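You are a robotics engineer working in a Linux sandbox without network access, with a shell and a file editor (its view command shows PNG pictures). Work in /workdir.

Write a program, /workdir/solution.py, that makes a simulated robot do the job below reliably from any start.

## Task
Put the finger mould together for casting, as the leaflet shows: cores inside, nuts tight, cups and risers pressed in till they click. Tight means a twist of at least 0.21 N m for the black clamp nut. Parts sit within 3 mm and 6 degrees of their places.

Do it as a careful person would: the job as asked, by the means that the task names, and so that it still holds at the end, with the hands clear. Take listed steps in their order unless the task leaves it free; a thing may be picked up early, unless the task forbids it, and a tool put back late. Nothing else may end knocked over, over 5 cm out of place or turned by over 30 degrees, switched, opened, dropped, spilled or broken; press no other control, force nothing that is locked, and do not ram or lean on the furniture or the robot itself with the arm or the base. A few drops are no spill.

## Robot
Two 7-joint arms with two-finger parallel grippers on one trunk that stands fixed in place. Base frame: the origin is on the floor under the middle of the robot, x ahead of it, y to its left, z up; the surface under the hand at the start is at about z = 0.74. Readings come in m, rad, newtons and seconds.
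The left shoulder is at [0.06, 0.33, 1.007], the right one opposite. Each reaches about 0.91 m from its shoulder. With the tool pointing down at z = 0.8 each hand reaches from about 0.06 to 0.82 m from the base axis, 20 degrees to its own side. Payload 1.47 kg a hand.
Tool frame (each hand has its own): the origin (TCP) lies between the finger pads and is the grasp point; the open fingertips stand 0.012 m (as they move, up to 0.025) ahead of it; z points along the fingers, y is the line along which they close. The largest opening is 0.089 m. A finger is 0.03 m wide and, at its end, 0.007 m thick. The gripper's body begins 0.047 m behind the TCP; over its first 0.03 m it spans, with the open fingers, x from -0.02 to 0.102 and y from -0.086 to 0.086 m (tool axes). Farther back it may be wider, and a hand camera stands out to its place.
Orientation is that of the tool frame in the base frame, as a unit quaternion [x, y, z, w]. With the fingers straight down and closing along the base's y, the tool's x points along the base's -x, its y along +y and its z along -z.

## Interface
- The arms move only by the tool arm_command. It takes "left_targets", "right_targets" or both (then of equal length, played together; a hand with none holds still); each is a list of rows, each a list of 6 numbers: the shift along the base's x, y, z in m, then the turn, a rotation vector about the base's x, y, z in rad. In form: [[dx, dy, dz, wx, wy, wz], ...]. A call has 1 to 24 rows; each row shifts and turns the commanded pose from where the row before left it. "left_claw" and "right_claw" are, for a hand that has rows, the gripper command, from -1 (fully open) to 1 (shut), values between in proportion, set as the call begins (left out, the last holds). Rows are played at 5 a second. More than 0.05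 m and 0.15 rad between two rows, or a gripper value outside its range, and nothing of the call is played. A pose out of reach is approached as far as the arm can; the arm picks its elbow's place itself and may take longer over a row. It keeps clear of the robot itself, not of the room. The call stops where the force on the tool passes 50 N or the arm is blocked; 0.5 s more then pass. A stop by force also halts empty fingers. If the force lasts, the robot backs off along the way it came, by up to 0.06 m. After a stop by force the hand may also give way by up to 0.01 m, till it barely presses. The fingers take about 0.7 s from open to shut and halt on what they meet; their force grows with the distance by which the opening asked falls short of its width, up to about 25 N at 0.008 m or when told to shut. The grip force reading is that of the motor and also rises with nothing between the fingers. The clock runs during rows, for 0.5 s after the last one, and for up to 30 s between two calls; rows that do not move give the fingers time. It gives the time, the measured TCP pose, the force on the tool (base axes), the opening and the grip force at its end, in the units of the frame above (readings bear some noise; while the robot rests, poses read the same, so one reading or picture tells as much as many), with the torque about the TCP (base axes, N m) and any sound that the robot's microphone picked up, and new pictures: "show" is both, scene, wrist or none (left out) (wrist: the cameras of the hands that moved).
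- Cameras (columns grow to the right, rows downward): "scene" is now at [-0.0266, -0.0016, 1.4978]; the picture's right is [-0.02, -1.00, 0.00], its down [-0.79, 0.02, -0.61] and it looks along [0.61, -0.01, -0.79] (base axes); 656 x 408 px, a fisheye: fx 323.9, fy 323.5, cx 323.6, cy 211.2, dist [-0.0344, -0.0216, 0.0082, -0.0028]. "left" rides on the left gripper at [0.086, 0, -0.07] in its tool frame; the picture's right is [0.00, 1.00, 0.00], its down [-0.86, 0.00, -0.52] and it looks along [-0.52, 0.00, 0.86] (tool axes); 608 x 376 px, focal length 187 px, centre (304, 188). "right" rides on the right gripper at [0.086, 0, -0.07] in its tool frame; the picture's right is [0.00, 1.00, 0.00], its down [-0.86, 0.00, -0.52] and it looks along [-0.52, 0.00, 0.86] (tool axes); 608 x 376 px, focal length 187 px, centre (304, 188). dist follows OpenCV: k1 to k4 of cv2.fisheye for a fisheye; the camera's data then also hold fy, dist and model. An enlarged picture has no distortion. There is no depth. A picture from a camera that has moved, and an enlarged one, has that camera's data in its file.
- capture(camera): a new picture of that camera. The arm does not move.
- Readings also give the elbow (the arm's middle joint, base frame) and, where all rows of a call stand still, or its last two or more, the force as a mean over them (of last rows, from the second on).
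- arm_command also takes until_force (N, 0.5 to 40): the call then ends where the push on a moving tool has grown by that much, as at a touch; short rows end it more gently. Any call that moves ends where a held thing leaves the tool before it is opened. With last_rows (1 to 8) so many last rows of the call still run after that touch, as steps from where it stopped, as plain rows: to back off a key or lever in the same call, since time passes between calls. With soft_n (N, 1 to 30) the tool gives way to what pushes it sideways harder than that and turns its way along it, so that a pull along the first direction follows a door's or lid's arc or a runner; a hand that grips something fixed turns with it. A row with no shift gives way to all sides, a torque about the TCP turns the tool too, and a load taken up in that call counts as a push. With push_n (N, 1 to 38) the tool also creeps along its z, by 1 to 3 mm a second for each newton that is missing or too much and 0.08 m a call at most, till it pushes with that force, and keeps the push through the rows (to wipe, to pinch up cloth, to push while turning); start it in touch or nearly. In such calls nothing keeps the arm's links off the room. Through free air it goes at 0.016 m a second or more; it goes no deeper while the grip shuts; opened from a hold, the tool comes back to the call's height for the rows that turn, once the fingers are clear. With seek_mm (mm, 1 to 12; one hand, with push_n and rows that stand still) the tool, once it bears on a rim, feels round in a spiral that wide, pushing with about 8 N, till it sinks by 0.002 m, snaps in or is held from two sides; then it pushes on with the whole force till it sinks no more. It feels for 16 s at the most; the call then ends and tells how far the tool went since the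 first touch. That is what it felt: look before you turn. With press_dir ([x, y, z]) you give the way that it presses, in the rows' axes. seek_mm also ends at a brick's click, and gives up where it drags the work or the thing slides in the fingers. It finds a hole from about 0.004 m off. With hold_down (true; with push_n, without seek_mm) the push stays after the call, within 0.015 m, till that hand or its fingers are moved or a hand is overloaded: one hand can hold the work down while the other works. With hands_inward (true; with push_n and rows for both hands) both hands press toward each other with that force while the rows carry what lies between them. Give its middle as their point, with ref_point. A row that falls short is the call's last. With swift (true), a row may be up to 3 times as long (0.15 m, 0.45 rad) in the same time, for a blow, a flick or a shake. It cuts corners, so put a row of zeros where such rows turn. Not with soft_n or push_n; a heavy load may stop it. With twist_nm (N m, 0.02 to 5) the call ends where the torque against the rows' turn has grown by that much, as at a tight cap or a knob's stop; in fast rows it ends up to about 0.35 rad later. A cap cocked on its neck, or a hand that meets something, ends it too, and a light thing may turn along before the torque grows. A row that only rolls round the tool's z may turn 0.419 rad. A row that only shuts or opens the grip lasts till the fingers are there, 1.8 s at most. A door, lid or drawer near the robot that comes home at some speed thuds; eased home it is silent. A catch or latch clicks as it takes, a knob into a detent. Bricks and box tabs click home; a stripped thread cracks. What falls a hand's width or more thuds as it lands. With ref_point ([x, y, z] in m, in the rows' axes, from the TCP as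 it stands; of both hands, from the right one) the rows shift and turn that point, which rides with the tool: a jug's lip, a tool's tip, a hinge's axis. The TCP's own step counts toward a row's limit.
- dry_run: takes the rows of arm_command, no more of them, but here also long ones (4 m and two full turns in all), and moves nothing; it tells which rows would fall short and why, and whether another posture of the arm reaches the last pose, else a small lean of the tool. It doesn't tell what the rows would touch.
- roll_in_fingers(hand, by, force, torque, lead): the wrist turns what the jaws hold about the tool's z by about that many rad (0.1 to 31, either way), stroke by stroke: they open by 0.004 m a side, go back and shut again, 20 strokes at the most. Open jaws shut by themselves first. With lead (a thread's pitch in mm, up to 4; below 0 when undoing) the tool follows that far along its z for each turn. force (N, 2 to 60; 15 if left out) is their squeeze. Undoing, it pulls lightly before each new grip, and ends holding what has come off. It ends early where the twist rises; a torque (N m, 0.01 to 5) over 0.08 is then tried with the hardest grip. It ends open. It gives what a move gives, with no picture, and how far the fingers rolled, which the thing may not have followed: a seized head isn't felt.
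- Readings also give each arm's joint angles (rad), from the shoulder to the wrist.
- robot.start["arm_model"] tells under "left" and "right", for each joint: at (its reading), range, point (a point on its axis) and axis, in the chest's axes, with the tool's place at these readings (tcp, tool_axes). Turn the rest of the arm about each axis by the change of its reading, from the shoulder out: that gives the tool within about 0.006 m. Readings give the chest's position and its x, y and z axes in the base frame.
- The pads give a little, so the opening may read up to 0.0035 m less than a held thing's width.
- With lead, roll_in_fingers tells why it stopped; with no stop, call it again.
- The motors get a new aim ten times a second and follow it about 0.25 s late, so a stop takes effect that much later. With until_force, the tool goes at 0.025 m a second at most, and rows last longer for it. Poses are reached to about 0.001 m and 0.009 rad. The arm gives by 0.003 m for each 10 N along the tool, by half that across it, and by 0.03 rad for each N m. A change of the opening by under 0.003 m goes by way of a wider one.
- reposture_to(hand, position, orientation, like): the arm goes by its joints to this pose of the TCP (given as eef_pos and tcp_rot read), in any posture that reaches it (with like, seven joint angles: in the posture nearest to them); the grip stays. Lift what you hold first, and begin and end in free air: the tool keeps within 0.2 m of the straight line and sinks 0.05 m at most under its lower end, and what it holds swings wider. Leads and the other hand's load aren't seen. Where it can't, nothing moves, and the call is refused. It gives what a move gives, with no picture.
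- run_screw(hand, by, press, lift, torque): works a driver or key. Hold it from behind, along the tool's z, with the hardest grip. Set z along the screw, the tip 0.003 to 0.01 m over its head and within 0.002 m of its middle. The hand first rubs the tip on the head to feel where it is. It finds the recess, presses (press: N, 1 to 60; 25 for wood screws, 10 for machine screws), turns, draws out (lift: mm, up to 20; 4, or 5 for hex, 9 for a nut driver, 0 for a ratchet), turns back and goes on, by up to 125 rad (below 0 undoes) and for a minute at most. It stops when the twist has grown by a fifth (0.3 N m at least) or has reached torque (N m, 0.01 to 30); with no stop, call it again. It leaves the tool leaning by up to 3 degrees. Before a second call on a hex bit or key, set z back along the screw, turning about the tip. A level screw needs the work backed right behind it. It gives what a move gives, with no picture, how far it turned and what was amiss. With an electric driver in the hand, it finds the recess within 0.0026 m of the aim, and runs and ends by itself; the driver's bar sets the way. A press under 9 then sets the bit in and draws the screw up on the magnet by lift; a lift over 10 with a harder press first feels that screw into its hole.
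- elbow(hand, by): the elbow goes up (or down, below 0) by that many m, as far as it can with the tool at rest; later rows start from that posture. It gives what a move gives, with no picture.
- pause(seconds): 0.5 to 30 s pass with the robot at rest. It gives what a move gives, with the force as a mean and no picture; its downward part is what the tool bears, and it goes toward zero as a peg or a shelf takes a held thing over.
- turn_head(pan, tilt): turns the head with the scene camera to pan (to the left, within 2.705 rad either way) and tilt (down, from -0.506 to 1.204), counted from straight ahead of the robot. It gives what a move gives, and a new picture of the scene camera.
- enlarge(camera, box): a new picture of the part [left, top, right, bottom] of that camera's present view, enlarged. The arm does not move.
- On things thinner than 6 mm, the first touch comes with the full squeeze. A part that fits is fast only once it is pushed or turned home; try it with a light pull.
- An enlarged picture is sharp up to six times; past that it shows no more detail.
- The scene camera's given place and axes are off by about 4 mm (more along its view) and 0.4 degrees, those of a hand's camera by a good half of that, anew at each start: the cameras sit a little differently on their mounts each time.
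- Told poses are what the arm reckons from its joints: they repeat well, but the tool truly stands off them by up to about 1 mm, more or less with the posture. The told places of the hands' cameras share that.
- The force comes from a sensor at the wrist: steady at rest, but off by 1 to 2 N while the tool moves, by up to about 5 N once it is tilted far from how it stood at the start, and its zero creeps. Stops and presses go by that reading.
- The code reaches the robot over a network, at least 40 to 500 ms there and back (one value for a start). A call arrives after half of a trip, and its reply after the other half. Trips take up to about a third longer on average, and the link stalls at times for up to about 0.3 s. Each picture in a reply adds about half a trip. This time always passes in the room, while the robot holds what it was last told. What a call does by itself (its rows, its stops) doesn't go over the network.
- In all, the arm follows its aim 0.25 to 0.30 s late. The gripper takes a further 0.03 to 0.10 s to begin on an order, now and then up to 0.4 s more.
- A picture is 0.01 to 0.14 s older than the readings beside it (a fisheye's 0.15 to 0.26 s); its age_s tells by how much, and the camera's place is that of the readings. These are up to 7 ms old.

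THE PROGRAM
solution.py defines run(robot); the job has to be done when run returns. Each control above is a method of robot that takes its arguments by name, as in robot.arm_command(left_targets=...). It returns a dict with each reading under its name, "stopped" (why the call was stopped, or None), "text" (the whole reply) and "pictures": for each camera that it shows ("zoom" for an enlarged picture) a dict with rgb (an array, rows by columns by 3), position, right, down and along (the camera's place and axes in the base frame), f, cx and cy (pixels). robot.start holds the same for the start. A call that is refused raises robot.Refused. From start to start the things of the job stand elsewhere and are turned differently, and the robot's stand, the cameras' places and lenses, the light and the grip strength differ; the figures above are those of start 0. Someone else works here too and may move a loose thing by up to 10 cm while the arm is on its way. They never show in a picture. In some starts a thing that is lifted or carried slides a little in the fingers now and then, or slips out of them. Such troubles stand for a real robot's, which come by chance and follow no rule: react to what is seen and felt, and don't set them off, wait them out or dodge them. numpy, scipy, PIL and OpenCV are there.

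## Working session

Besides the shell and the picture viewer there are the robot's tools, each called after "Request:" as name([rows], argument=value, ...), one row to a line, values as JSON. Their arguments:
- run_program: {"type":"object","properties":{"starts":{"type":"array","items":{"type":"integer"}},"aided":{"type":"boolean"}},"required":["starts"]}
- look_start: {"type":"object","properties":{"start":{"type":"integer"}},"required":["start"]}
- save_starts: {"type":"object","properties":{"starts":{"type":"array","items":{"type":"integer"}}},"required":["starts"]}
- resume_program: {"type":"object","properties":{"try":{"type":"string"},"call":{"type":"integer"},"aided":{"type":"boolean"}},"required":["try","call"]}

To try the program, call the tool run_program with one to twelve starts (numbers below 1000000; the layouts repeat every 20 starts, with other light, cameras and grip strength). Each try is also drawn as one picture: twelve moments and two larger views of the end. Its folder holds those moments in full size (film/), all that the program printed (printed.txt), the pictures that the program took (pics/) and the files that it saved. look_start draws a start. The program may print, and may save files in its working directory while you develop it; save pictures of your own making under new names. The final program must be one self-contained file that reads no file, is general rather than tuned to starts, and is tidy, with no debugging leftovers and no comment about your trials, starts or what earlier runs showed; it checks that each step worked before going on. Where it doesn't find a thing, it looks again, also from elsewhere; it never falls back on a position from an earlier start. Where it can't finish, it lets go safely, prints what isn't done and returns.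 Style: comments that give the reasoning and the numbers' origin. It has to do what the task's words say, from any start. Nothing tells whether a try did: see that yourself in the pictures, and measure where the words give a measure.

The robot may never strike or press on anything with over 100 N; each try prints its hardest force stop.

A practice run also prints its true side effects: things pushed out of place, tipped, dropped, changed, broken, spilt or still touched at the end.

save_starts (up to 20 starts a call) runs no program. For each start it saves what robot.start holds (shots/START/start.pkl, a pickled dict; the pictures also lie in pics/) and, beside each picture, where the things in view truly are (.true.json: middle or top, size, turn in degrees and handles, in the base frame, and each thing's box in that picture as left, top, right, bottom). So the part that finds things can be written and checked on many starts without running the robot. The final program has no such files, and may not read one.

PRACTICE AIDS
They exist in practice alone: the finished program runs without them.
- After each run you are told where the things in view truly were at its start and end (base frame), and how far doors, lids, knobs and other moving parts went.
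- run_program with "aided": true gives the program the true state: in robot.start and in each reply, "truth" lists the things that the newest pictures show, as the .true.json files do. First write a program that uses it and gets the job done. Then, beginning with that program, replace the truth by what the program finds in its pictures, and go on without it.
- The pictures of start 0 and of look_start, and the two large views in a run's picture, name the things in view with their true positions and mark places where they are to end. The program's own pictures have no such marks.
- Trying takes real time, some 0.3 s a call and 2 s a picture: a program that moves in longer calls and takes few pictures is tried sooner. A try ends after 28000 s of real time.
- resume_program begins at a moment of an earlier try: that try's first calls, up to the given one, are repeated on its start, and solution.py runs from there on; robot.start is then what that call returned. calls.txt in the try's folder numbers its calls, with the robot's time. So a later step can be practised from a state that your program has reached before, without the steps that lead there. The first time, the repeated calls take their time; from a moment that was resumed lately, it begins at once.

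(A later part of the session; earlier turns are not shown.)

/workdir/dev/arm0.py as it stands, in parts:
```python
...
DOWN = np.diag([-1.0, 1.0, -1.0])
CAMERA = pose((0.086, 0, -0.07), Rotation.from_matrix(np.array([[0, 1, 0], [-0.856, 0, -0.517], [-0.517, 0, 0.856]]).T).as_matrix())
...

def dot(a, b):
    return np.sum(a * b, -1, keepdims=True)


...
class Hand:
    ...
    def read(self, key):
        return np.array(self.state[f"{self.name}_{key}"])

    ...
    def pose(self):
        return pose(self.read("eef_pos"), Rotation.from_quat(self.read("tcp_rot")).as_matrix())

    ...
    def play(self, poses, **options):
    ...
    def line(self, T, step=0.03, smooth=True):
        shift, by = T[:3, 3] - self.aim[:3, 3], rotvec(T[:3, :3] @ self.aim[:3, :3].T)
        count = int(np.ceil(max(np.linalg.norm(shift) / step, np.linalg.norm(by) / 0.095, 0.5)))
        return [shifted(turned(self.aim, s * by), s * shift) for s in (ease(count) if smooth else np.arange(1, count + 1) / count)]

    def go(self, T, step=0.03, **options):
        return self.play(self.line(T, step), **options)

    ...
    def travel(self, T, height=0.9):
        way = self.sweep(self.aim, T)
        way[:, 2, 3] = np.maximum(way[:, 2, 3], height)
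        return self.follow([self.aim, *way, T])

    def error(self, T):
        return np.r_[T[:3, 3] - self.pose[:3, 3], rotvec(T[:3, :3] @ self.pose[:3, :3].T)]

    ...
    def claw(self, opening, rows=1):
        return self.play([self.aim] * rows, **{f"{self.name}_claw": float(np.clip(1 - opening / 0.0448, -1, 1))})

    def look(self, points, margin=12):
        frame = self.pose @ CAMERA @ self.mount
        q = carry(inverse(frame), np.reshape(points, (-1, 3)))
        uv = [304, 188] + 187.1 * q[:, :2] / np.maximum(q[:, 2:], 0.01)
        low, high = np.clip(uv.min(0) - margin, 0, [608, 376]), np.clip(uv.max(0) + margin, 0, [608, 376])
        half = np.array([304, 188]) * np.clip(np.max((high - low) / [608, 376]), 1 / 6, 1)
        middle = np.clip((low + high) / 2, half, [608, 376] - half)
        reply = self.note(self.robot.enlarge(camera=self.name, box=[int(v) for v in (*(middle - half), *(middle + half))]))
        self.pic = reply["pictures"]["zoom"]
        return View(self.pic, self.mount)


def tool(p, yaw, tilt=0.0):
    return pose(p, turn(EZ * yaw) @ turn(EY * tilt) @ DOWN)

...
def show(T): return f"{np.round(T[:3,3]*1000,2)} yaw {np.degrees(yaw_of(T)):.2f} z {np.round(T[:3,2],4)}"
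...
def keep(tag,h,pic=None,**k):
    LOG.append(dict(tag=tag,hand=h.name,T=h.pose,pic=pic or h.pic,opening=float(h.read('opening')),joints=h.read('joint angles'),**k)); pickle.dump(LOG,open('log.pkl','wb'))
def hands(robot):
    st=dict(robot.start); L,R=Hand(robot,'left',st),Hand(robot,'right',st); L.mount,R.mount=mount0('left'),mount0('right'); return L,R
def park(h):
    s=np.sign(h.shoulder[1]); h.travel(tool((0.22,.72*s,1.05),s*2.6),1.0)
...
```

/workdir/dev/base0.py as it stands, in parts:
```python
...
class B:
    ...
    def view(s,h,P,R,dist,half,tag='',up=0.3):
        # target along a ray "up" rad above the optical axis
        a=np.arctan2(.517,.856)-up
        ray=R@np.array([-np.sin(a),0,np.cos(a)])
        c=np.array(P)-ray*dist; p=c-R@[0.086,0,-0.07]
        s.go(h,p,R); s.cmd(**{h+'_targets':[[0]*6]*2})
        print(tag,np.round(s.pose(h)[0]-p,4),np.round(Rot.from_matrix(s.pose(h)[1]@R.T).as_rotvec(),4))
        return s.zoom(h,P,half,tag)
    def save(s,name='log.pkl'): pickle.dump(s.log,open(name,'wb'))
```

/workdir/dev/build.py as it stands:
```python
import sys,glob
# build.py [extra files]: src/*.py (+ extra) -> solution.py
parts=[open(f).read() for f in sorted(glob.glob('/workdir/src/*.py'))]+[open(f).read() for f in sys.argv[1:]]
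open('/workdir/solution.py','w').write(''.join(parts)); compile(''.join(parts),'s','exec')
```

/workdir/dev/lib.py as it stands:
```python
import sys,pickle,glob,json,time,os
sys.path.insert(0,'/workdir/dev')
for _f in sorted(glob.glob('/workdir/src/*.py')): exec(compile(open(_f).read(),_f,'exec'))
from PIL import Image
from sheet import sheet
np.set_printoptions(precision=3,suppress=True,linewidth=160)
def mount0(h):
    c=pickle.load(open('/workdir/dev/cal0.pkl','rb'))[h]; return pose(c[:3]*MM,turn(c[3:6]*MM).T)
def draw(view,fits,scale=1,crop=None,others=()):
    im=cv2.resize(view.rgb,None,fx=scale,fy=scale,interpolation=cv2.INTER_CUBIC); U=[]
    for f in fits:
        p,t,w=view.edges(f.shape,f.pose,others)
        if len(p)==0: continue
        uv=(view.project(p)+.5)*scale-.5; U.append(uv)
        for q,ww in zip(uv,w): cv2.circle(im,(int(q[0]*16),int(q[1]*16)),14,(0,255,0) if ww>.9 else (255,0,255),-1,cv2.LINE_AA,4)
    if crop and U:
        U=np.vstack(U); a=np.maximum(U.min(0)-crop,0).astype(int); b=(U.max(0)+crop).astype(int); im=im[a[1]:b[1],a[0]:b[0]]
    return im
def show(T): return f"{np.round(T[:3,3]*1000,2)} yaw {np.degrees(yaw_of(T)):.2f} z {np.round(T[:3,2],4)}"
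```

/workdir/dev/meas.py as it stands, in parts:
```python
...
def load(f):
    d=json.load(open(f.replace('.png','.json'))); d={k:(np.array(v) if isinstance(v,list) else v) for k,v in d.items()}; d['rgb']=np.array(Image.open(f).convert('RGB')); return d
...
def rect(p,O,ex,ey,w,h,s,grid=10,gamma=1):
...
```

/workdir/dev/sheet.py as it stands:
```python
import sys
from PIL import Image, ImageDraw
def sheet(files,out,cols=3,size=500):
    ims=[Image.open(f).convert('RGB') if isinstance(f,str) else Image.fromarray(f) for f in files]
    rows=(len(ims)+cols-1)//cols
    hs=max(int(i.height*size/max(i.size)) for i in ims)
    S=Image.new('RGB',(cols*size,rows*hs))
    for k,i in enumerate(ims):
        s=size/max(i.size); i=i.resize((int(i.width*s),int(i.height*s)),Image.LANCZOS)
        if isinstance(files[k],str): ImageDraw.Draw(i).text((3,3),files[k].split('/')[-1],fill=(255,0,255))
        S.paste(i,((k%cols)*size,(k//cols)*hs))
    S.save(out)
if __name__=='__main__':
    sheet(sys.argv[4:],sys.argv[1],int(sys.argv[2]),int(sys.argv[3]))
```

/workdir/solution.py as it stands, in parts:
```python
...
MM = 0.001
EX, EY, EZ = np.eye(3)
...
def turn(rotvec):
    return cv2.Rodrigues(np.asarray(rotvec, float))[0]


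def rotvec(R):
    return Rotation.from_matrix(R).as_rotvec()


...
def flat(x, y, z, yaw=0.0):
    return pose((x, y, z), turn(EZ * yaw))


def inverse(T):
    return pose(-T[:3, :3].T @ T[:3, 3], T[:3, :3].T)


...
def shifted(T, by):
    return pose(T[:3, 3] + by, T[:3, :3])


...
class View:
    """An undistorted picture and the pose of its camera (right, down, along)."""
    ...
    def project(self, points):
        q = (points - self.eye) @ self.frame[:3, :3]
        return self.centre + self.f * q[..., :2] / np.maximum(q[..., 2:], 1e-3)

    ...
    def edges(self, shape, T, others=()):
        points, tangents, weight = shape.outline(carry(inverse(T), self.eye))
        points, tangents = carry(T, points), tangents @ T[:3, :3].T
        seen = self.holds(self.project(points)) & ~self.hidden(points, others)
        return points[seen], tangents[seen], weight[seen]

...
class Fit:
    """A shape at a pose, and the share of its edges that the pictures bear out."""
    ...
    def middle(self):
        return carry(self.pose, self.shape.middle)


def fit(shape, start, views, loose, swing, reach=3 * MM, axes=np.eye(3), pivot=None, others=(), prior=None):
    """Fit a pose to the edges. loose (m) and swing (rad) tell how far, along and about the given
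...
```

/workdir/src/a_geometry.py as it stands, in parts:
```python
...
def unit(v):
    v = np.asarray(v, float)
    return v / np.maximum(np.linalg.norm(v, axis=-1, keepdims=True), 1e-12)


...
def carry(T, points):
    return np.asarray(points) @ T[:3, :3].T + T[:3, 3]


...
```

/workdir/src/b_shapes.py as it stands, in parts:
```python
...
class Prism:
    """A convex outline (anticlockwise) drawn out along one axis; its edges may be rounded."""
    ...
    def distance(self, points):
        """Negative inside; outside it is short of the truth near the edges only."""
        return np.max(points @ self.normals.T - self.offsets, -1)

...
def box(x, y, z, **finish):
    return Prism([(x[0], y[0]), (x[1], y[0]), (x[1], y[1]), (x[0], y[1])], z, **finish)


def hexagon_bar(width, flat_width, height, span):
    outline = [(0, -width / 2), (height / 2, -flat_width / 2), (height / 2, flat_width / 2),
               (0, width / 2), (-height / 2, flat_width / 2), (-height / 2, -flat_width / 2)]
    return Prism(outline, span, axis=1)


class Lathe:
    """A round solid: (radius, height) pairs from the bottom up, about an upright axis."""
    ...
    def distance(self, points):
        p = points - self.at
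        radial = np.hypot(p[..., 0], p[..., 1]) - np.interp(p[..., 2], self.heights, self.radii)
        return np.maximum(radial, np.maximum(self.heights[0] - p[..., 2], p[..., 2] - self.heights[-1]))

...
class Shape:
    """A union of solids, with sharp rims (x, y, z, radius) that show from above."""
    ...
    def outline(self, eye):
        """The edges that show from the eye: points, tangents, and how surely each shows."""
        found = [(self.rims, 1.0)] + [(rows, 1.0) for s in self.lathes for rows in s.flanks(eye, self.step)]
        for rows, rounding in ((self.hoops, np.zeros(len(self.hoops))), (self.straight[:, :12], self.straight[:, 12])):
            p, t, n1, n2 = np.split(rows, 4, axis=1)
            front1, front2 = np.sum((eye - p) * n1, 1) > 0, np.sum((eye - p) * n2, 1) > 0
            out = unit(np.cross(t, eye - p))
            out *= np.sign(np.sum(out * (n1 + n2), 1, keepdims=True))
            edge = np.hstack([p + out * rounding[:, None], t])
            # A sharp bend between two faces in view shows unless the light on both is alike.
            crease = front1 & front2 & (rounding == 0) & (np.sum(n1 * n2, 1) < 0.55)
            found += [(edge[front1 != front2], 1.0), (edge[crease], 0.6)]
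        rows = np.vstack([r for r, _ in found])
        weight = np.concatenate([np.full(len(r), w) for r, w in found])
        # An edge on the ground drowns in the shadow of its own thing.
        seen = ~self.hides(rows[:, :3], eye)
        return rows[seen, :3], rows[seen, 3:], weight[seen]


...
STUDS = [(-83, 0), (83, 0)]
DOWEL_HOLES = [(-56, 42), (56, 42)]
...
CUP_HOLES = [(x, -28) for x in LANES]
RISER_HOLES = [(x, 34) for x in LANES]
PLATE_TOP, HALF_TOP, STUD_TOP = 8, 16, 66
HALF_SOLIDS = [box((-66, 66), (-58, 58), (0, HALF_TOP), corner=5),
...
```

Request:
run_program(starts=[0])

```text
start 0: the program ran to its end; ended at 98 s after 47 calls; force stops 0; side effects: none; picture: runs/008_start0/film.png
truly, at the start (base frame, m): clamp plate middle [0.525, 0.005, 0.773], turned -90.0 degrees; orange mould half middle [0.381, 0.246, 0.748], turned -97.0 degrees; grey mould half middle [0.551, 0.273, 0.748], turned -96.0 degrees; finger core middle [0.418, -0.299, 0.767], turned -88.0 degrees; finger core middle [0.456, -0.224, 0.766], turned -121.0 degrees; finger core middle [0.481, -0.402, 0.748], turned -158.0 degrees; steel dowel middle [0.415, 0.109, 0.758], turned 147.0 degrees; clamp washer middle [0.428, -0.046, 0.744], turned -143.0 degrees; steel dowel middle [0.316, 0.081, 0.758], turned -54.0 degrees; clamp washer middle [0.527, -0.405, 0.744], turned -173.0 degrees; pouring cup middle [0.553, -0.126, 0.751], turned -167.0 degrees; vent riser middle [0.601, 0.14, 0.761], turned 0.0 degrees; pouring cup middle [0.637, 0.0, 0.758], turned -18.0 degrees; vent riser middle [0.651, -0.242, 0.761], turned -28.0 degrees; pouring cup middle [0.545, -0.352, 0.752], turned -34.0 degrees; vent riser middle [0.6, -0.12, 0.746], turned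 -11.0 degrees
truly, at the end (base frame, m): clamp plate middle [0.525, 0.005, 0.773], turned -90.0 degrees; orange mould half middle [0.381, 0.246, 0.748], turned -97.0 degrees; grey mould half middle [0.551, 0.273, 0.748], turned -96.0 degrees; finger core middle [0.418, -0.299, 0.767], turned -88.0 degrees; finger core middle [0.456, -0.224, 0.766], turned -121.0 degrees; finger core middle [0.481, -0.402, 0.748], turned -158.0 degrees; steel dowel middle [0.415, 0.109, 0.758], turned 147.0 degrees; clamp washer middle [0.428, -0.046, 0.744], turned -143.0 degrees; steel dowel middle [0.316, 0.081, 0.758], turned -54.0 degrees; clamp washer middle [0.527, -0.405, 0.744], turned -173.0 degrees; pouring cup middle [0.553, -0.126, 0.751], turned -167.0 degrees; vent riser middle [0.601, 0.14, 0.761], turned 0.0 degrees; pouring cup middle [0.637, 0.0, 0.758], turned -18.0 degrees; vent riser middle [0.651, -0.242, 0.761], turned -28.0 degrees; pouring cup middle [0.545, -0.352, 0.752], turned -34.0 degrees; vent riser middle [0.6, -0.12, 0.746], turned -11.0 degrees
.262 -1.18   2.471  1.78   1.08   1.571] model [ 1.872  1.299 -1.624  0.331] err [ 0.2   -0.4    0.4    0.     2.073 -0.   ] t 25.3 
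real 32.589086055755615
a right q [ 0.946 -0.403 -0.756  2.227 -0.291  1.23   0.468] model [-0.004  1.188 -0.218  0.396] err [ 0.    -0.6    0.1    3.989 -0.283 -5.53 ] t 33.1 
b right q [ 1.11   0.318 -0.745  1.759  0.051  1.4   -0.599] model [-0.141  1.406  0.446  0.506] err [-0.1   -0.9    0.1   -0.916  1.752 -3.935] t 36.9 
c right q [ 0.792 -0.831 -0.874  2.693 -0.346  0.606 -0.534] model [0.691 0.72  1.296 0.28 ] err [ 0.6   -0.1   -0.2   -1.849 -1.987  1.9  ] t 40.4 
fine right q [ 1.346  0.613 -0.867  1.759  0.538  1.03  -1.264] model [-0.     0.926  0.916  0.5  ] err [ 0.5   -0.3    0.4    1.393 -1.435  1.911] t 44.4 
 it [ 0.1   -0.3   -1.     1.393 -1.435  1.911]
 it [-0.2    1.     0.3    1.394 -1.435 -9.402]
 it [ 0.8   -0.3    0.9   -4.18   4.304  4.739]
 it [-0.6   -0.2   -0.6   -2.746  5.698  4.739]
 down [-0.8   -0.7   -0.9    4.222 -1.476  4.739]
 down [-0.2   -0.4   -0.4    2.787 -2.87   1.911]
 down [-0.6   -0.9   -1.1   -1.352  4.263 -3.745]
 down [ 0.7    0.8    0.6    0.041  2.828 -0.917]
 down [-0.8    0.2   -0.2   -0.041 -2.828  1.911]
fine right q [ 1.475 -0.347 -1.117  2.566 -0.449  0.791 -0.836] model [-0.006  0.721  1.171  0.302] err [ 1.    -0.5   -0.1    5.615 -2.911 -3.745] t 57.3 
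 it [-0.3    0.6   -0.5   -5.698 -2.746  4.739]
 it [-0.1   -0.5    0.6    0.083  5.657 -0.917]
 it [ 0.1   -0.3   -0.3   -0.041 -2.828 -0.917]
 it [ 0.1    0.2   -0.6    1.517  7.05  -3.745]
 down [ 0.2    0.4    0.3    0.083  5.657 -0.917]
 down [-0.1    0.4    0.4    0.083  5.657 -0.917]
 down [-0.2    0.7   -0.4   -0.041 -2.828 -0.917]
 down [ 0.6   -0.9    0.2   -0.041 -2.828 -0.917]
 down [0.    0.7   0.2   0.041 2.828 1.911]
real 71.95642900466919
tilt -1.57 1.2 right q [ 1.59  -1.356 -1.63   2.283 -0.209  0.846 -1.489] model [1.142 1.45  2.445 0.409] err [ 0.9    0.     0.3    0.452  2.397 -2.706] t 71.6 
tilt -2.1 1.2 right q [ 1.401 -1.216 -1.62   2.724 -0.218  0.084 -1.279] model [1.636 1.059 2.452 0.302] err [ 1.8   -0.1   -0.1   -1.866  0.533 -2.142] t 73.7 
tilt 1.57 1.2 right q [ 0.41   0.546  0.337  1.728 -0.939  1.892  2.552] model [-0.836  1.789 -2.481  0.509] err [ 1.    -0.5   -0.6   -4.383  1.538 -3.56 ] t 90.5 
tilt -1.57 0 right q [-0.3   -0.021  0.545  2.173  0.01   0.983 -1.333] model [-0.001  0.983  1.324  0.412] err [ 1.    -0.2    0.2   -0.001  2.829  0.796] t 97.7 
real 96.49842381477356
```

```bash
cd /workdir; head -8 runs/008_start0/printed.txt; python - <<'E'
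exec(open('/workdir/dev/lib.py').read())
import meas
L=pickle.load(open('runs/008_start0/log.pkl','rb'))
ims=[]
for l in L:
    T=l['T']
    if l['tag']=='flat': ims.append(meas.rect(l['pic'],carry(T,[0.0155*np.sign(T[:3,0]@(l['pic']['position']-T[:3,3])),0,-.02]),T[:3,2],T[:3,1],120,160,4.2,10,.6)); print(l['opening'])
Image.fromarray(np.hstack(ims)).save('pics/a.png')
ims=[]
for l in L:
    T=l['T']
    if l['tag']=='flatwide': ims.append(meas.rect(l['pic'],carry(T,[0,0,-.1]),T[:3,2],T[:3,1],400,300,1.6,20,.8))
    if l['tag']=='sidewide': ims.append(meas.rect(l['pic'],carry(T,[0,0,-.1]),T[:3,2],T[:3,0],400,300,1.6,20,.8))
Image.fromarray(np.hstack(ims)).save('pics/b.png')
E
```

```text
 left q [ 0.684 -0.284 -0.257  2.138 -0.073  1.279 -2.683] model [ 0.     1.277 -2.748  0.421] err [0. 0. 0. 0. 0. 0.] t 0.0 
 right q [ 1.358 -0.396 -1.052  2.169 -0.367  1.201 -2.662] model [0.    1.137 2.965 0.41 ] err [0. 0. 0. 0. 0. 0.] t 0.0 
park left q [-0.236 -0.309 -0.822  2.007 -0.227  1.351 -1.529] model [-0.002  1.324 -1.727  0.451] err [-0.1    0.1   -0.3   -1.392  2.462  3.192] t 5.2 
flat right q [ 1.576 -0.234 -1.117  2.475  1.791  1.105  0.007] model [ 1.873  1.297 -0.052  0.33 ] err [ 0.5   -0.2    0.1    0.624  3.688  1.27 ] t 14.2 
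side right q [ 1.646 -0.262 -1.18   2.471  1.78   1.08   1.571] model [ 1.872  1.299 -1.624  0.331] err [ 0.2   -0.4    0.4    0.     2.073 -0.   ] t 25.3 
real 32.589086055755615
a right q [ 0.946 -0.403 -0.756  2.227 -0.291  1.23   0.468] model [-0.004  1.188 -0.218  0.396] err [ 0.    -0.6    0.1    3.989 -0.283 -5.53 ] t 33.1 
b right q [ 1.11   0.318 -0.745  1.759  0.051  1.4   -0.599] model [-0.141  1.406  0.446  0.506] err [-0.1   -0.9    0.1   -0.916  1.752 -3.935] t 36.9 
0.0888
0.0446
0.0215
```

View /workdir/pics/a.png

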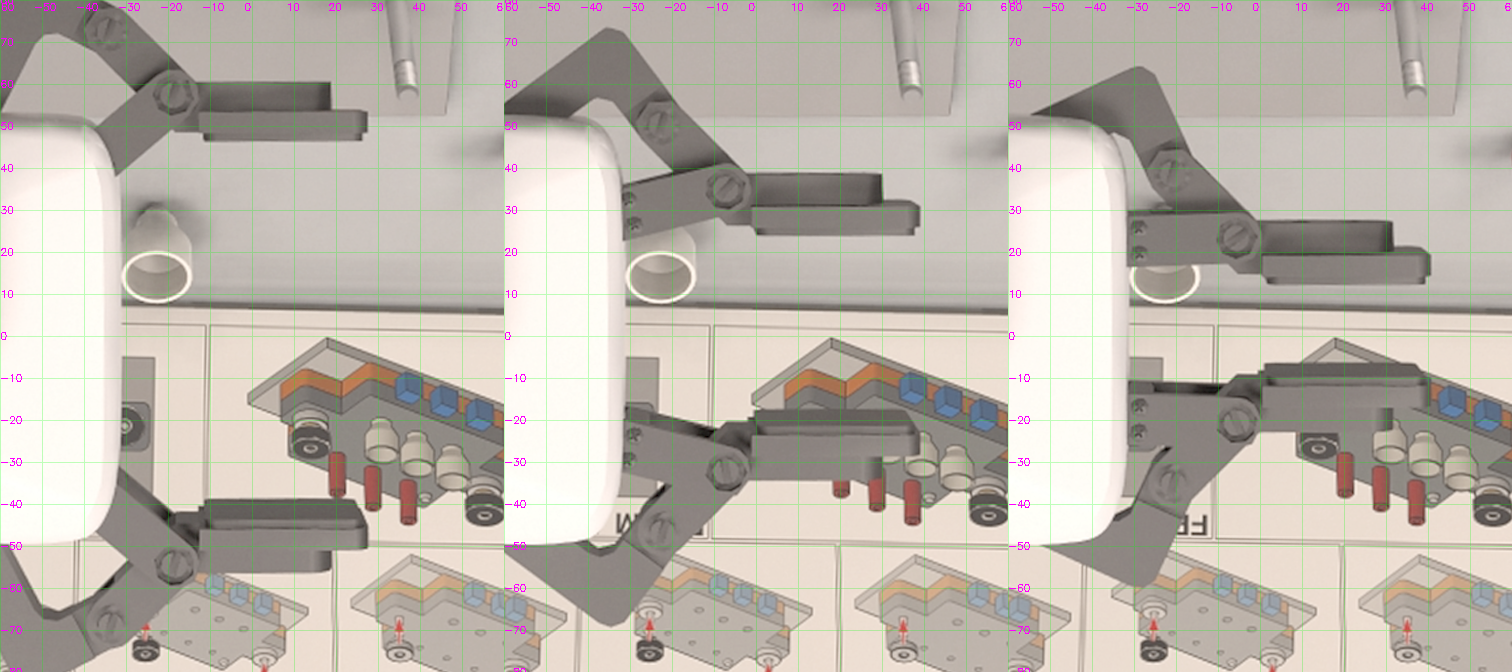

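View /workdir/pics/b.png

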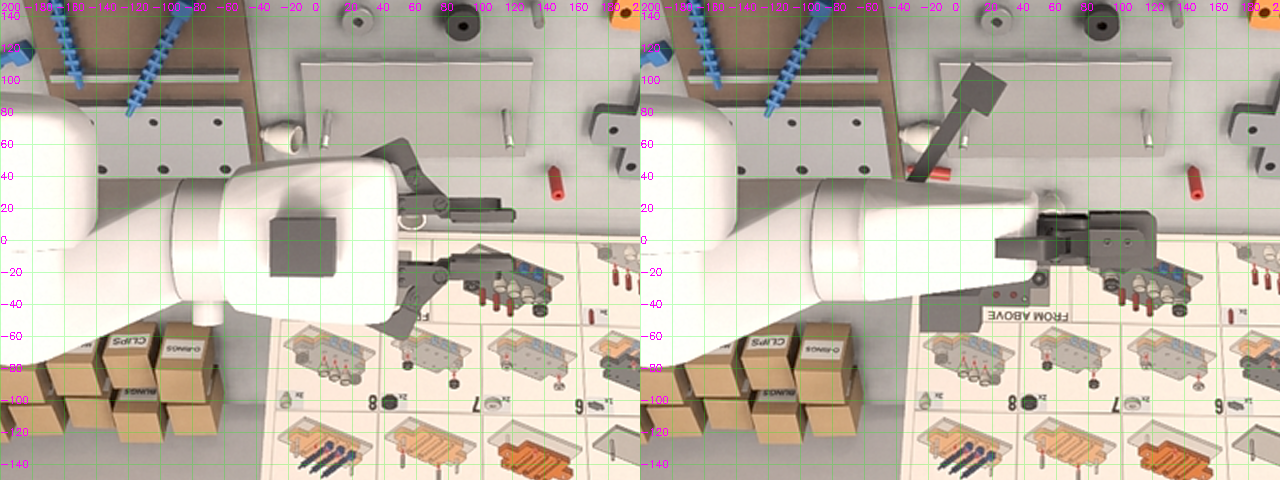

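```bash
cd /workdir && python - <<'E'
exec(open('/workdir/dev/lib.py').read())
L=pickle.load(open('runs/008_start0/log.pkl','rb'))
S=pickle.load(open('runs/005_start0/log.pkl','rb'))
ims=[l['pic']['rgb'] for l in L if l['tag'] in('pump','leaf')]+[S[0]['pic']['rgb'][:376,:608]]
Image.fromarray(np.vstack([np.hstack(ims[:2]),np.hstack(ims[2:])])).save('pics/a.png')
E
```

```text
(no output)
```

View /workdir/pics/a.png

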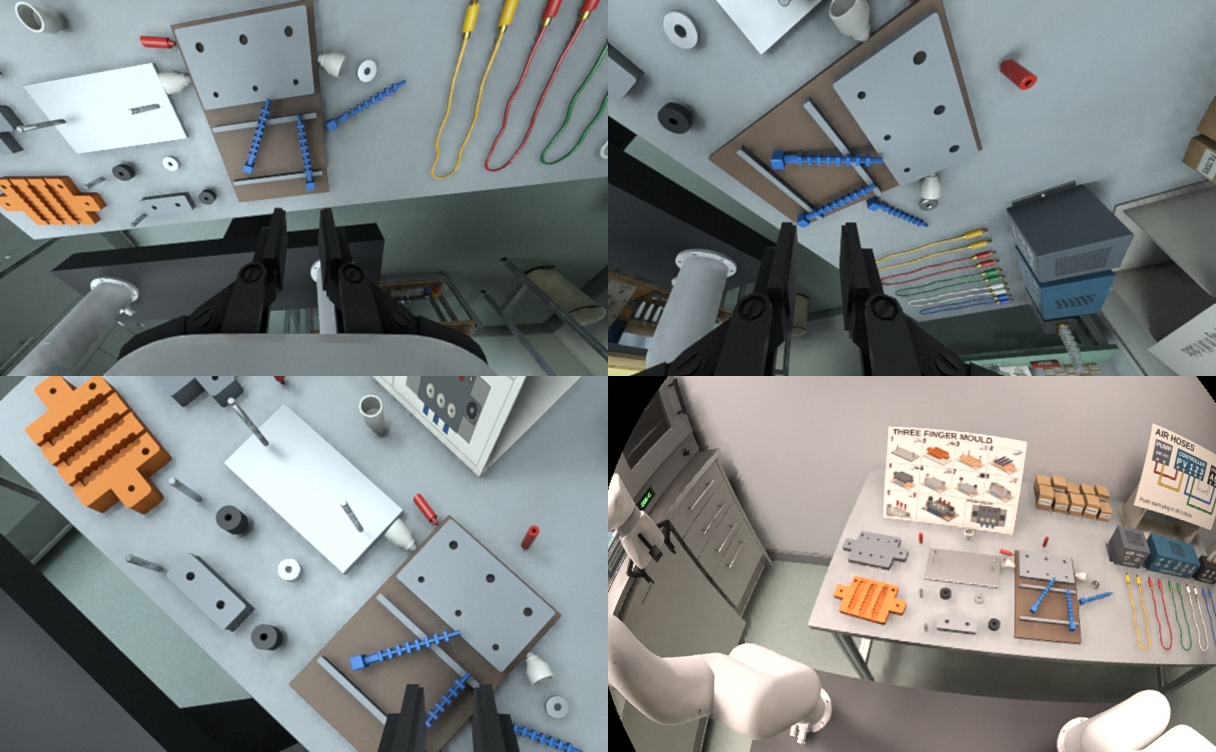

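```bash
cd /workdir && python - <<'E'
exec(open('/workdir/dev/lib.py').read())
L=pickle.load(open('runs/008_start0/log.pkl','rb'))
S=pickle.load(open('runs/005_start0/log.pkl','rb'))
p=S[0]['pic']; print({k:v for k,v in p.items() if k!='rgb'})
def ray(p,uv):
    if 'dist' in p and p.get('model'):
        K=np.array([[p['f'],0,p['cx']],[0,p['fy'],p['cy']],[0,0,1]]); q=cv2.fisheye.undistortPoints(np.array([[uv]],float),K,np.array(p['dist'],float))[0,0]
    else: q=(np.array(uv)-[p['cx'],p['cy']])/p['f']
    return np.array(p['position']),unit(q[0]*np.array(p['right'])+q[1]*np.array(p['down'])+np.array(p['along']))
def on(p,uv,z=.74):
    o,d=ray(p,uv); return o+d*(z-o[2])/d[2]
a,b=on(p,(273,145)),on(p,(406,157)); print(a,b,np.linalg.norm(a-b))
e=unit(b-a)
for c,uv in ((a,(281,50)),(b,(420,64))):
    o,d=ray(p,uv); t=((c-o)@e)/(d@e); P=o+t*d; print(P,P-c)
o1,d1=ray(p,(281,50)); o2,d2=ray(p,(420,64))
for z in (.9,.95,1,1.05): A,B=on(p,(281,50),z),on(p,(420,64),z); print(z,A,B,np.linalg.norm(A-B),np.linalg.norm(A-a))
h=[l['pic'] for l in L if l['tag']=='pump'][1]
for uv in ((1007,210),(1076,182),(1037,276),(1134,231),(1087,186),(1113,268)): print(uv,[on(h,(uv[0]-608,uv[1]),z) for z in (.74,.82,.84)])
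for uv in ((1109,557),(1120,541),(1146,545),(1139,568),(1128,527),(1036,501),(1110,520),(1038,475)): print(uv,[on(p,(uv[0]-608,uv[1]-376),z) for z in (.74,.82,.84)])
h=[l['pic'] for l in L if l['tag']=='leaf'][0]
print(on(h,(480,100)),on(h,(390,6)),[on(h,(540,2),z) for z in (.78,.8,.85)])
E
```

```text
{'position': array([-0.032,  0.011,  1.492]), 'right': array([ 0.149, -0.989,  0.   ]), 'down': array([-0.832, -0.126, -0.54 ]), 'along': array([ 0.534,  0.081, -0.841]), 'f': 323.9, 'cx': 323.6, 'cy': 211.2, 'fy': 323.5, 'dist': array([-0.034, -0.022,  0.008, -0.003]), 'model': 'fisheye', 'age_s': 0.21}
[0.675 0.285 0.74 ] [ 0.69  -0.148  0.74 ] 0.43324595935938
[0.897 0.292 0.975] [0.222 0.008 0.235]
[ 0.806 -0.144  1.024] [0.117 0.004 0.284]
0.9 [1.032 0.333 0.9  ] [ 1.029 -0.186  0.9  ] 0.5187372873792786 0.3942661664463623
0.95 [0.942 0.306 0.95 ] [ 0.94  -0.169  0.95 ] 0.4749028030646532 0.3404474796547006
1 [0.852 0.279 1.   ] [ 0.85  -0.153  1.   ] 0.4310683187500276 0.31468788614371657
1.05 [0.762 0.251 1.05 ] [ 0.76  -0.136  1.05 ] 0.38723383443540194 0.32375569161236334
(1007, 210) [array([ 0.626, -0.502,  0.74 ]), array([ 0.605, -0.364,  0.82 ]), array([ 0.6 , -0.33,  0.84])]
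(1076, 182) [array([ 0.715, -0.487,  0.74 ]), array([ 0.666, -0.354,  0.82 ]), array([ 0.654, -0.32 ,  0.84 ])]
(1037, 276) [array([ 0.653, -0.839,  0.74 ]), array([ 0.624, -0.594,  0.82 ]), array([ 0.616, -0.533,  0.84 ])]
(1134, 231) [array([ 0.807, -0.71 ,  0.74 ]), array([ 0.729, -0.506,  0.82 ]), array([ 0.71 , -0.455,  0.84 ])]
(1087, 186) [array([ 0.729, -0.507,  0.74 ]), array([ 0.675, -0.367,  0.82 ]), array([ 0.662, -0.332,  0.84 ])]
(1113, 268) [array([ 0.797, -0.89 ,  0.74 ]), array([ 0.722, -0.629,  0.82 ]), array([ 0.703, -0.563,  0.84 ])]
(1109, 557) [array([ 0.653, -0.489,  0.74 ]), array([ 0.58 , -0.436,  0.82 ]), array([ 0.562, -0.422,  0.84 ])]
(1120, 541) [array([ 0.741, -0.557,  0.74 ]), array([ 0.659, -0.496,  0.82 ]), array([ 0.638, -0.481,  0.84 ])]
(1146, 545) [array([ 0.751, -0.684,  0.74 ]), array([ 0.668, -0.61 ,  0.82 ]), array([ 0.647, -0.592,  0.84 ])]
(1139, 568) [array([ 0.63 , -0.613,  0.74 ]), array([ 0.559, -0.547,  0.82 ]), array([ 0.542, -0.53 ,  0.84 ])]
(1128, 527) [array([ 0.827, -0.618,  0.74 ]), array([ 0.736, -0.551,  0.82 ]), array([ 0.713, -0.534,  0.84 ])]
(1036, 501) [array([ 0.868, -0.235,  0.74 ]), array([ 0.772, -0.209,  0.82 ]), array([ 0.748, -0.203,  0.84 ])]
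(1110, 520) [array([ 0.843, -0.537,  0.74 ]), array([ 0.75 , -0.479,  0.82 ]), array([ 0.727, -0.464,  0.84 ])]
(1038, 475) [array([ 1.036, -0.258,  0.74 ]), array([ 0.922, -0.23 ,  0.82 ]), array([ 0.894, -0.222,  0.84 ])]
[ 0.684 -0.136  0.74 ] [0.7  0.04 0.74] [array([ 0.796, -0.125,  0.78 ]), array([ 0.775, -0.135,  0.8  ]), array([ 0.722, -0.16 ,  0.85 ])]
```

```bash
cd /workdir
python - <<'E'
import re
s=open('/workdir/src/b_shapes.py').read()
s=s.replace("        # An edge on the ground drowns in the shadow of its own thing.\n","")
i=s.index("PLATE_TOP, HALF_TOP")
s=s[:i]+'''PLATE_TOP, HALF_TOP, STUD_TOP = 9.5, 16, 66
HALF_SOLIDS = [box((-66, 66), (-58, 58), (0, HALF_TOP), corner=5),
               box((-102, 102), (-19, 19), (0, HALF_TOP), corner=6)]
HALF_RIMS = [(*p, HALF_TOP, 4.6) for p in STUDS] + [(*p, HALF_TOP, 5.2) for p in DOWEL_HOLES]

PLATE = Shape("clamp plate", [box((-104.8, 104.8), (-54.9, 54.9), (0, PLATE_TOP))]
              + [Lathe([(3.9, PLATE_TOP), (3.9, STUD_TOP - 1.8), (2.9, STUD_TOP)], p) for p in STUDS], step=4)
ORANGE = Shape("orange half", HALF_SOLIDS, HALF_RIMS, "orange", step=4)
GREY = Shape("grey half", HALF_SOLIDS, HALF_RIMS + [(*p, HALF_TOP, 5.1) for p in CUP_HOLES]
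             + [(*p, HALF_TOP, 3.6) for p in RISER_HOLES], "grey", step=4)
DOWEL = Shape("dowel", [Lathe([(3.7, 0), (5, 2.2), (5, 33.8), (3.7, 36)])], paint="grey")
WASHER = Shape("washer", [Lathe([(14, 0), (14, 8), (13.3, 8.7)])], [(0, 0, 8.7, 4.9)], "grey")
NUT = Shape("nut", [Lathe([(8.8, 0), (8.8, 7), (15.3, 7), (15.3, 20)])], [(0, 0, 20, 4.8)], "black")
CUP = Shape("cup", [Lathe([(3.7, 0), (5, 2), (5, 7), (8, 7), (8, 11), (13.4, 21), (13.4, 37)])],
            [(0, 0, 37, 11.8)], "grey")
RISER = Shape("riser", [Lathe([(2.4, 0), (3.45, 2), (3.45, 7), (6.4, 7), (6.4, 43)])], paint="red")
# A core's frame has its origin on its axis, half way along, and y toward the tip.
CORE = Shape("core", [box((-8, 8), (-66, -50), (-8, 10), rounding=1.5),
                      hexagon_bar(10.2, 6.2, 7, (-50, -31)), hexagon_bar(6.2, 2.2, 7, (-31, 66))]
             + [box((-6.2, 6.2), (y - 2.3, y + 2.3), (-6, 6), rounding=1.2) for y in -29.5 + 11.25 * np.arange(8)],
             paint="blue", step=2.5)

# The rack has two rails for cores and a block with a row of holes each for risers and cups.
RACK_TOP, BLOCK_TOP = 21.4, 15.7
RISER_RESTS, CUP_RESTS = ([(x, y) for y in (-60, 0, 60)] for x in (71.5, 128.5))
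DOWEL_RESTS = [(-26, 0), (26, 0)]
RACK = Shape("rack", [box((-131.5, 157), (-94.5, 94.5), (0, 9.2)), box((53.4, 150.3), (-85, 85), (9.2, RACK_TOP))]
             + [box((x - 4, x + 4), (-85, 85), (9.2, 22.5)) for x in (-79.7, 22.3)],
             [(*p, RACK_TOP, 4.2) for p in RISER_RESTS] + [(*p, RACK_TOP, 5.6) for p in CUP_RESTS], step=6)
BLOCK = Shape("dowel block", [box((-50, 50), (-20, 20), (0, BLOCK_TOP))],
              [(*p, BLOCK_TOP, 5.7) for p in DOWEL_RESTS], "grey", step=3)

# A finger's frame has its origin in the middle of the pad's far edge, and y pointing outward.
FINGER = Shape("finger", [box((-15.5, 15.5), (0, 7), (-40, 0)),
                          Prism([(7, 0), (7, -62), (36, -62), (14, -8)], (-8, 8), axis=0)])
PALM = Shape("palm", [Prism([(-47, -22), (-47, 22), (-165, 38), (-165, -38)], (-52, 52), axis=1)])
'''
open('/workdir/src/b_shapes.py','w').write(s)
s=open('/workdir/dev/arm0.py').read()
s=s.replace("return View(self.pic, self.mount)","""view = View(self.pic, self.mount)
        view.tool = view.told @ inverse(CAMERA)
        opening = float(self.read("opening"))
        tip = pose((0, opening / 2, ahead(opening)))
        view.blinds = [(FINGER, view.tool @ tip), (FINGER, view.tool @ flat(0, 0, 0, np.pi) @ tip), (PALM, view.tool)]
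        return view""")
s=s.replace("def dot(a, b):",'''def ahead(opening):
    return np.interp(opening, [0, 0.011, 0.027, 0.044, 0.067, 0.089], [0.0245, 0.0251, 0.0251, 0.0239, 0.0197, 0.0124])


def dot(a, b):''')
s+='''
def brief(r,h): return {k.replace(h+'_',''):v for k,v in r.items() if (k.startswith(h) and 'joint' not in k and 'elbow' not in k and 'tcp_rot' not in k) or k in('time_s',) or not(k.startswith(('left','right','chest','head','text','pictures','truth')))}
def frame_of(shape,T): return carry(T,[[x,y,z] for x in (shape.low[0],shape.high[0]) for y in (shape.low[1],shape.high[1]) for z in (shape.low[2],shape.high[2])])
def grip(tip,width,R=DOWN): return pose(np.array(tip)*MM-R[:,2]*ahead(width*MM),R)
NV=[0]
def sketch(view,fits,tag,others=()):
    im=cv2.resize(view.rgb,None,fx=1.5,fy=1.5,interpolation=cv2.INTER_CUBIC)
    for f in fits:
        p,t,w=view.edges(f.shape,f.pose,[o for o in others if o[0] is not f.shape])
        for q in (view.project(p)+.5)*1.5-.5: cv2.circle(im,(int(q[0]*16),int(q[1]*16)),14,(0,255,0),-1,cv2.LINE_AA,4)
    NV[0]+=1; cv2.imwrite(f'v{NV[0]:02d}_{tag}.jpg',im[...,::-1])
def see(h,shape,T,loose=(.01,.01,.0003),swing=(.002,.002,.1),others=(),reach=.003):
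    v=h.look(frame_of(shape,T)); f=fit(shape,T,[v],loose,swing,others=others,reach=reach); keep(shape.name,h,fit=f.pose); sketch(v,[f],shape.name.split()[0],others); print('  see',shape.name,show(f.pose),round(f.score,2)); return f.pose
def pick(h,shape,T,G,width,slack=10,height=.9,**k):
    h.claw((width+slack)*MM); h.travel(shifted(T@G,EZ*.07),height); T=see(h,shape,T,**k)
    h.go(shifted(T@G,EZ*.035)); r=h.play(h.line(T@G,.004),until_force=5); print('  down',h.error(T@G)*1000,r['stopped'])
    r=h.claw(0); print('  shut',brief(r,h.name)); h.go(shifted(h.aim,EZ*.02),.004); return T
def in_hand(h,shape,G,others=()):
    T=h.pose@inverse(G); v=h.look(frame_of(shape,T)); T=v.tool@inverse(G)
    f=fit(shape,T,[v],(.002,.0005,.001),(.01,.06,.01),axes=v.tool[:3,:3],pivot=carry(G,[0,0,.018]),others=others); keep('held '+shape.name,h,fit=f.pose); sketch(v,[f],'held')
    G2=inverse(f.pose)@v.tool; D=inverse(G2)@G; print('  in hand',shape.name,(inverse(G2)[:3,3]-inverse(G)[:3,3])*1000,rotvec(D[:3,:3])*1000,round(f.score,2)); return G2
def lower(h,T,steps,force=5):
    "steps: (height over T in mm, mm per row)"
    poses=[]; z=(h.aim[2,3]-T[2,3])/MM
    for to,by in steps:
        n=max(1,int(np.ceil((z-to)/by))); poses+=[shifted(T,EZ*q*MM) for q in np.linspace(z,to,n+1)[1:]]; z=to
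    r=h.play(poses,until_force=force); print('  lower',h.error(T)*1000,brief(r,h.name)); return r
def release(h,width,slack=8,up=.06):
    h.claw((width+slack)*MM); h.go(shifted(h.aim,EZ*.02),.004); h.go(shifted(h.aim,EZ*up))
def at(M,x,y,z): return M@pose(np.array([x,y,z])*MM)
def spin(G,a): return flat(0,0,0,a)@G
'''
open('/workdir/dev/arm0.py','w').write(s)
E
cat > dev/x3.py <<'E'
def half(L,shape,T,M,z,under):
    G=grip((-85,0,2),38,turn(EZ*np.pi)@DOWN); pick(L,shape,T,G,38,12)
    goal=at(M,0,0,z); over=STUD_TOP-z
    L.travel(shifted(goal@G,EZ*(over+6)*MM),.87); G=in_hand(L,shape,G)
    L.go(shifted(goal@G,EZ*(over+2)*MM)); e=L.error(shifted(goal@G,EZ*(over+2)*MM)); print('  hover',e*1000)
    v=L.look(frame_of(shape,L.pose@inverse(G))); sketch(v,[Fit(shape,v.tool@inverse(G)),Fit(PLATE,M)],'hover')
    r=lower(L,goal@G,[(over-5,1),(over-15,2)],6)
    if not r['stopped']: r=lower(L,goal@G,[(14,3),(6,1),(-2,1)],8)
    release(L,38,10); see(L,shape,goal)
def run(robot):
    L,R=hands(robot); park(R)
    M=flat(.525,.005,.74,-np.pi/2)
    L.travel(tool((.45,.005,.93),0)); M=see(L,PLATE,M)
    half(L,ORANGE,flat(.381,.246,.74,np.radians(-97)),M,PLATE_TOP,())
    M=at(see(L,ORANGE,at(M,0,0,PLATE_TOP)),0,0,-PLATE_TOP)
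    for P,hole in (((.415,.109),DOWEL_HOLES[0]),((.316,.081),DOWEL_HOLES[1])):
        G=grip((0,0,21),10); pick(L,DOWEL,flat(*P,.74),G,10,12,.87)
        goal=at(M,*hole,PLATE_TOP)@flat(0,0,0,np.pi/2)
        L.travel(shifted(goal@G,EZ*22*MM),.87); G=in_hand(L,DOWEL,G)
        M=at(see(L,ORANGE,at(M,0,0,PLATE_TOP),others=[(DOWEL,L.pose@inverse(G))]),0,0,-PLATE_TOP); goal=at(M,*hole,PLATE_TOP)@flat(0,0,0,np.pi/2)
        L.go(shifted(goal@G,EZ*18*MM)); print('  hover',L.error(shifted(goal@G,EZ*18*MM))*1000)
        lower(L,goal@G,[(11,1),(8,2),(-2,1)],5); release(L,10,10,.04); see(L,DOWEL,goal,loose=(.001,.001,.005),others=[(ORANGE,at(M,0,0,PLATE_TOP))])
    park(L)
    for (P,yaw,pitch),x in zip((((.418,-.299,.7665),-88,0),((.456,-.224,.765),-121,7),((.481,-.402,.7475),-158,-1)),(0,-34,34)):
        T=flat(*P,np.radians(yaw))@pose(R=turn(EX*np.radians(pitch)))
        G=grip((0,-60.5,0),16,turn(-EZ*np.pi/2)@DOWN@turn(EZ*np.pi)); print(G[:3,0])
        G=min((G,G@flat(0,0,0,np.pi)),key=lambda g:-g[1,0]); 
        pick(R,CORE,T,G,16,10,.87,loose=(.01,.01,.003),swing=.1)
        goal=at(M,x,-8,PLATE_TOP+16)
        R.travel(shifted(goal@G,EZ*15*MM),.88); G=in_hand(R,CORE,G)
        M=at(see(R,ORANGE,at(M,0,0,PLATE_TOP),others=[(CORE,R.pose@inverse(G))]),0,0,-PLATE_TOP); goal=at(M,x,-8,PLATE_TOP+16)
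        R.go(shifted(goal@G,EZ*8*MM)); lower(R,goal@G,[(-1.5,1)],3); release(R,16,6,.05); see(R,CORE,goal,loose=.003,swing=.05,others=[(ORANGE,at(M,0,0,PLATE_TOP))])
    print('M',show(M))
    R.travel(tool((.40,.005,.80),0,-.5)); R.look(frame_of(ORANGE,at(M,0,0,PLATE_TOP))); keep('front',R)
    park(R)
E
python dev/build.py dev/arm0.py dev/x3.py && python - <<'E'
exec(open('/workdir/solution.py').read())
G=grip((-85,0,2),38,turn(EZ*np.pi)@DOWN); print(G)
for sh in (FINGER,PALM): print(sh.low,sh.high,sh.distance(sh.middle[None]),[s.distance(s.corners.mean(0)) for s in sh.solids])
E
```

```text
[[ 1.    -0.     0.    -0.085]
 [-0.    -1.     0.     0.   ]
 [ 0.     0.    -1.     0.026]
 [ 0.     0.     0.     1.   ]]
[-0.015  0.    -0.062] [0.015 0.036 0.   ] [-0.005] [np.float64(-0.0035), np.float64(-0.00758023746329889)]
[-0.038 -0.052 -0.165] [ 0.038  0.052 -0.047] [-0.03] [np.float64(-0.029727962645404143)]
```

```bash
cd /workdir && python dev/build.py dev/arm0.py dev/x3.py && tail -5 solution.py && ls runs | tail -2
```

```text
        M=at(see(R,ORANGE,at(M,0,0,PLATE_TOP),others=[(CORE,R.pose@inverse(G))]),0,0,-PLATE_TOP); goal=at(M,x,-8,PLATE_TOP+16)
        R.go(shifted(goal@G,EZ*8*MM)); lower(R,goal@G,[(-1.5,1)],3); release(R,16,6,.05); see(R,CORE,goal,loose=.003,swing=.05,others=[(ORANGE,at(M,0,0,PLATE_TOP))])
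    print('M',show(M))
    R.travel(tool((.40,.005,.80),0,-.5)); R.look(frame_of(ORANGE,at(M,0,0,PLATE_TOP))); keep('front',R)
    park(R)
007_start0
008_start0
```

Request:
run_program(starts=[0])

```text
start 0: the program ran to its end; ended at 200 s after 107 calls; force stops 0; side effects: none; picture: runs/009_start0/film.png
truly, at the start (base frame, m): clamp plate middle [0.525, 0.005, 0.773], turned -90.0 degrees; orange mould half middle [0.381, 0.246, 0.748], turned -97.0 degrees; grey mould half middle [0.551, 0.273, 0.748], turned -96.0 degrees; finger core middle [0.418, -0.299, 0.767], turned -88.0 degrees; finger core middle [0.456, -0.224, 0.766], turned -121.0 degrees; finger core middle [0.481, -0.402, 0.748], turned -158.0 degrees; steel dowel middle [0.415, 0.109, 0.758], turned 147.0 degrees; clamp washer middle [0.428, -0.046, 0.744], turned -143.0 degrees; steel dowel middle [0.316, 0.081, 0.758], turned -54.0 degrees; clamp washer middle [0.527, -0.405, 0.744], turned -173.0 degrees; pouring cup middle [0.553, -0.126, 0.751], turned -167.0 degrees; vent riser middle [0.601, 0.14, 0.761], turned 0.0 degrees; pouring cup middle [0.637, 0.0, 0.758], turned -18.0 degrees; vent riser middle [0.651, -0.242, 0.761], turned -28.0 degrees; pouring cup middle [0.545, -0.352, 0.752], turned -34.0 degrees; vent riser middle [0.6, -0.12, 0.746], turned -11.0 degrees
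truly, at the end (base frame, m): clamp plate middle [0.525, 0.005, 0.773], turned -90.0 degrees; orange mould half middle [0.525, 0.006, 0.758], turned -90.0 degrees; grey mould half middle [0.551, 0.273, 0.748], turned -96.0 degrees; finger core middle [0.517, 0.006, 0.768], turned -90.0 degrees; finger core middle [0.518, 0.04, 0.768], turned -90.0 degrees; finger core middle [0.518, -0.028, 0.768], turned -90.0 degrees; steel dowel middle [0.568, 0.062, 0.768], turned 151.0 degrees; clamp washer middle [0.428, -0.046, 0.744], turned -143.0 degrees; steel dowel middle [0.568, -0.05, 0.768], turned -54.0 degrees; clamp washer middle [0.527, -0.405, 0.744], turned -173.0 degrees; pouring cup middle [0.553, -0.126, 0.751], turned -167.0 degrees; vent riser middle [0.601, 0.14, 0.761], turned 0.0 degrees; pouring cup middle [0.637, 0.0, 0.758], turned -18.0 degrees; vent riser middle [0.651, -0.242, 0.761], turned -28.0 degrees; pouring cup middle [0.55, -0.355, 0.752], turned -38.0 degrees; vent riser middle [0.6, -0.12, 0.746], turned -11.0 degrees
se now lies on the row's line, as far along as the tool got"}
  see core [517.89   6.29 767.52] yaw -89.59 z [-0.02  -0.003  1.   ] 0.87
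[ 0. -1.  0.]
  see core [ 456.25 -223.01  765.03] yaw -120.78 z [-0.132  0.009  0.991] 0.75
  down [ 0.152  0.422  0.204  1.484 -6.209 -3.131] None
  shut {'stopped': None, 'time_s': 139.8, 'eef_pos': [0.4014, -0.1921, 0.7827], 'contact_force': [-0.1, -0.4, -0.2], 'mean force': [-0.06, -0.26, -0.17], 'moment': [0.06, -0.02, 0.02], 'opening': 0.0158, 'gripper_force': 25.1}
  in hand core [-0.436  0.259 -0.294] [0.747 3.767 3.857] 0.8
  see orange half [526.07   5.87 750.12] yaw -89.73 z [-0.001 -0.001  1.   ] 0.83
  lower [ 0.402  0.077 -0.697  1.698  6.871  0.548] {'stopped': "stopped in row 10 (right hand): the force on the tool changed by as much as was asked; the commanded pose now lies on the row's line, as far along as the tool got", 'time_s': 150.5, 'eef_pos': [0.4575, 0.0395, 0.7918], 'contact_force': [0.0, 0.5, 0.2], 'moment': [0.01, -0.01, 0.02], 'opening': 0.0158, 'gripper_force': 24.5, 'stopped in row 10 (right hand)': "the force on the tool changed by as much as was asked; the commanded pose now lies on the row's line, as far along as the tool got"}
  see core [517.64  39.96 768.52] yaw -89.65 z [-0.025 -0.013  1.   ] 0.88
[ 0. -1.  0.]
  see core [ 481.32 -401.89  748.25] yaw -157.34 z [-0.006 -0.005  1.   ] 0.86
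  down [ 0.164  0.12  -0.418  1.413 -3.487 -3.143] None
  shut {'stopped': None, 'time_s': 167.2, 'eef_pos': [0.4581, -0.3459, 0.7741], 'contact_force': [1.0, 0.2, 2.5], 'mean force': [0.93, 0.0, 2.54], 'moment': [0.04, -0.01, 0.03], 'opening': 0.0158, 'gripper_force': 24.7}
  in hand core [0.131 0.632 1.278] [  0.167 -18.561   6.183] 0.83
  see orange half [525.74   6.17 750.45] yaw -89.76 z [-0.001 -0.001  1.   ] 0.81
  lower [ 0.329  0.088 -1.317  9.209  0.465 -3.498] {'stopped': "stopped in row 9 (right hand): the force on the tool changed by as much as was asked; the commanded pose now lies on the row's line, as far along as the tool got", 'time_s': 178.5, 'eef_pos': [0.4564, -0.028, 0.7929], 'contact_force': [-0.1, -0.1, 0.5], 'moment': [0.02, 0.0, 0.0], 'opening': 0.0158, 'gripper_force': 24.6, 'stopped in row 9 (right hand)': "the force on the tool changed by as much as was asked; the commanded pose now lies on the row's line, as far along as the tool got"}
  see core [518.22 -27.82 767.45] yaw -89.58 z [-0.013 -0.01   1.   ] 0.85
M [525.75   6.19 740.95] yaw -89.76 z [-0.001 -0.001  1.   ]
```

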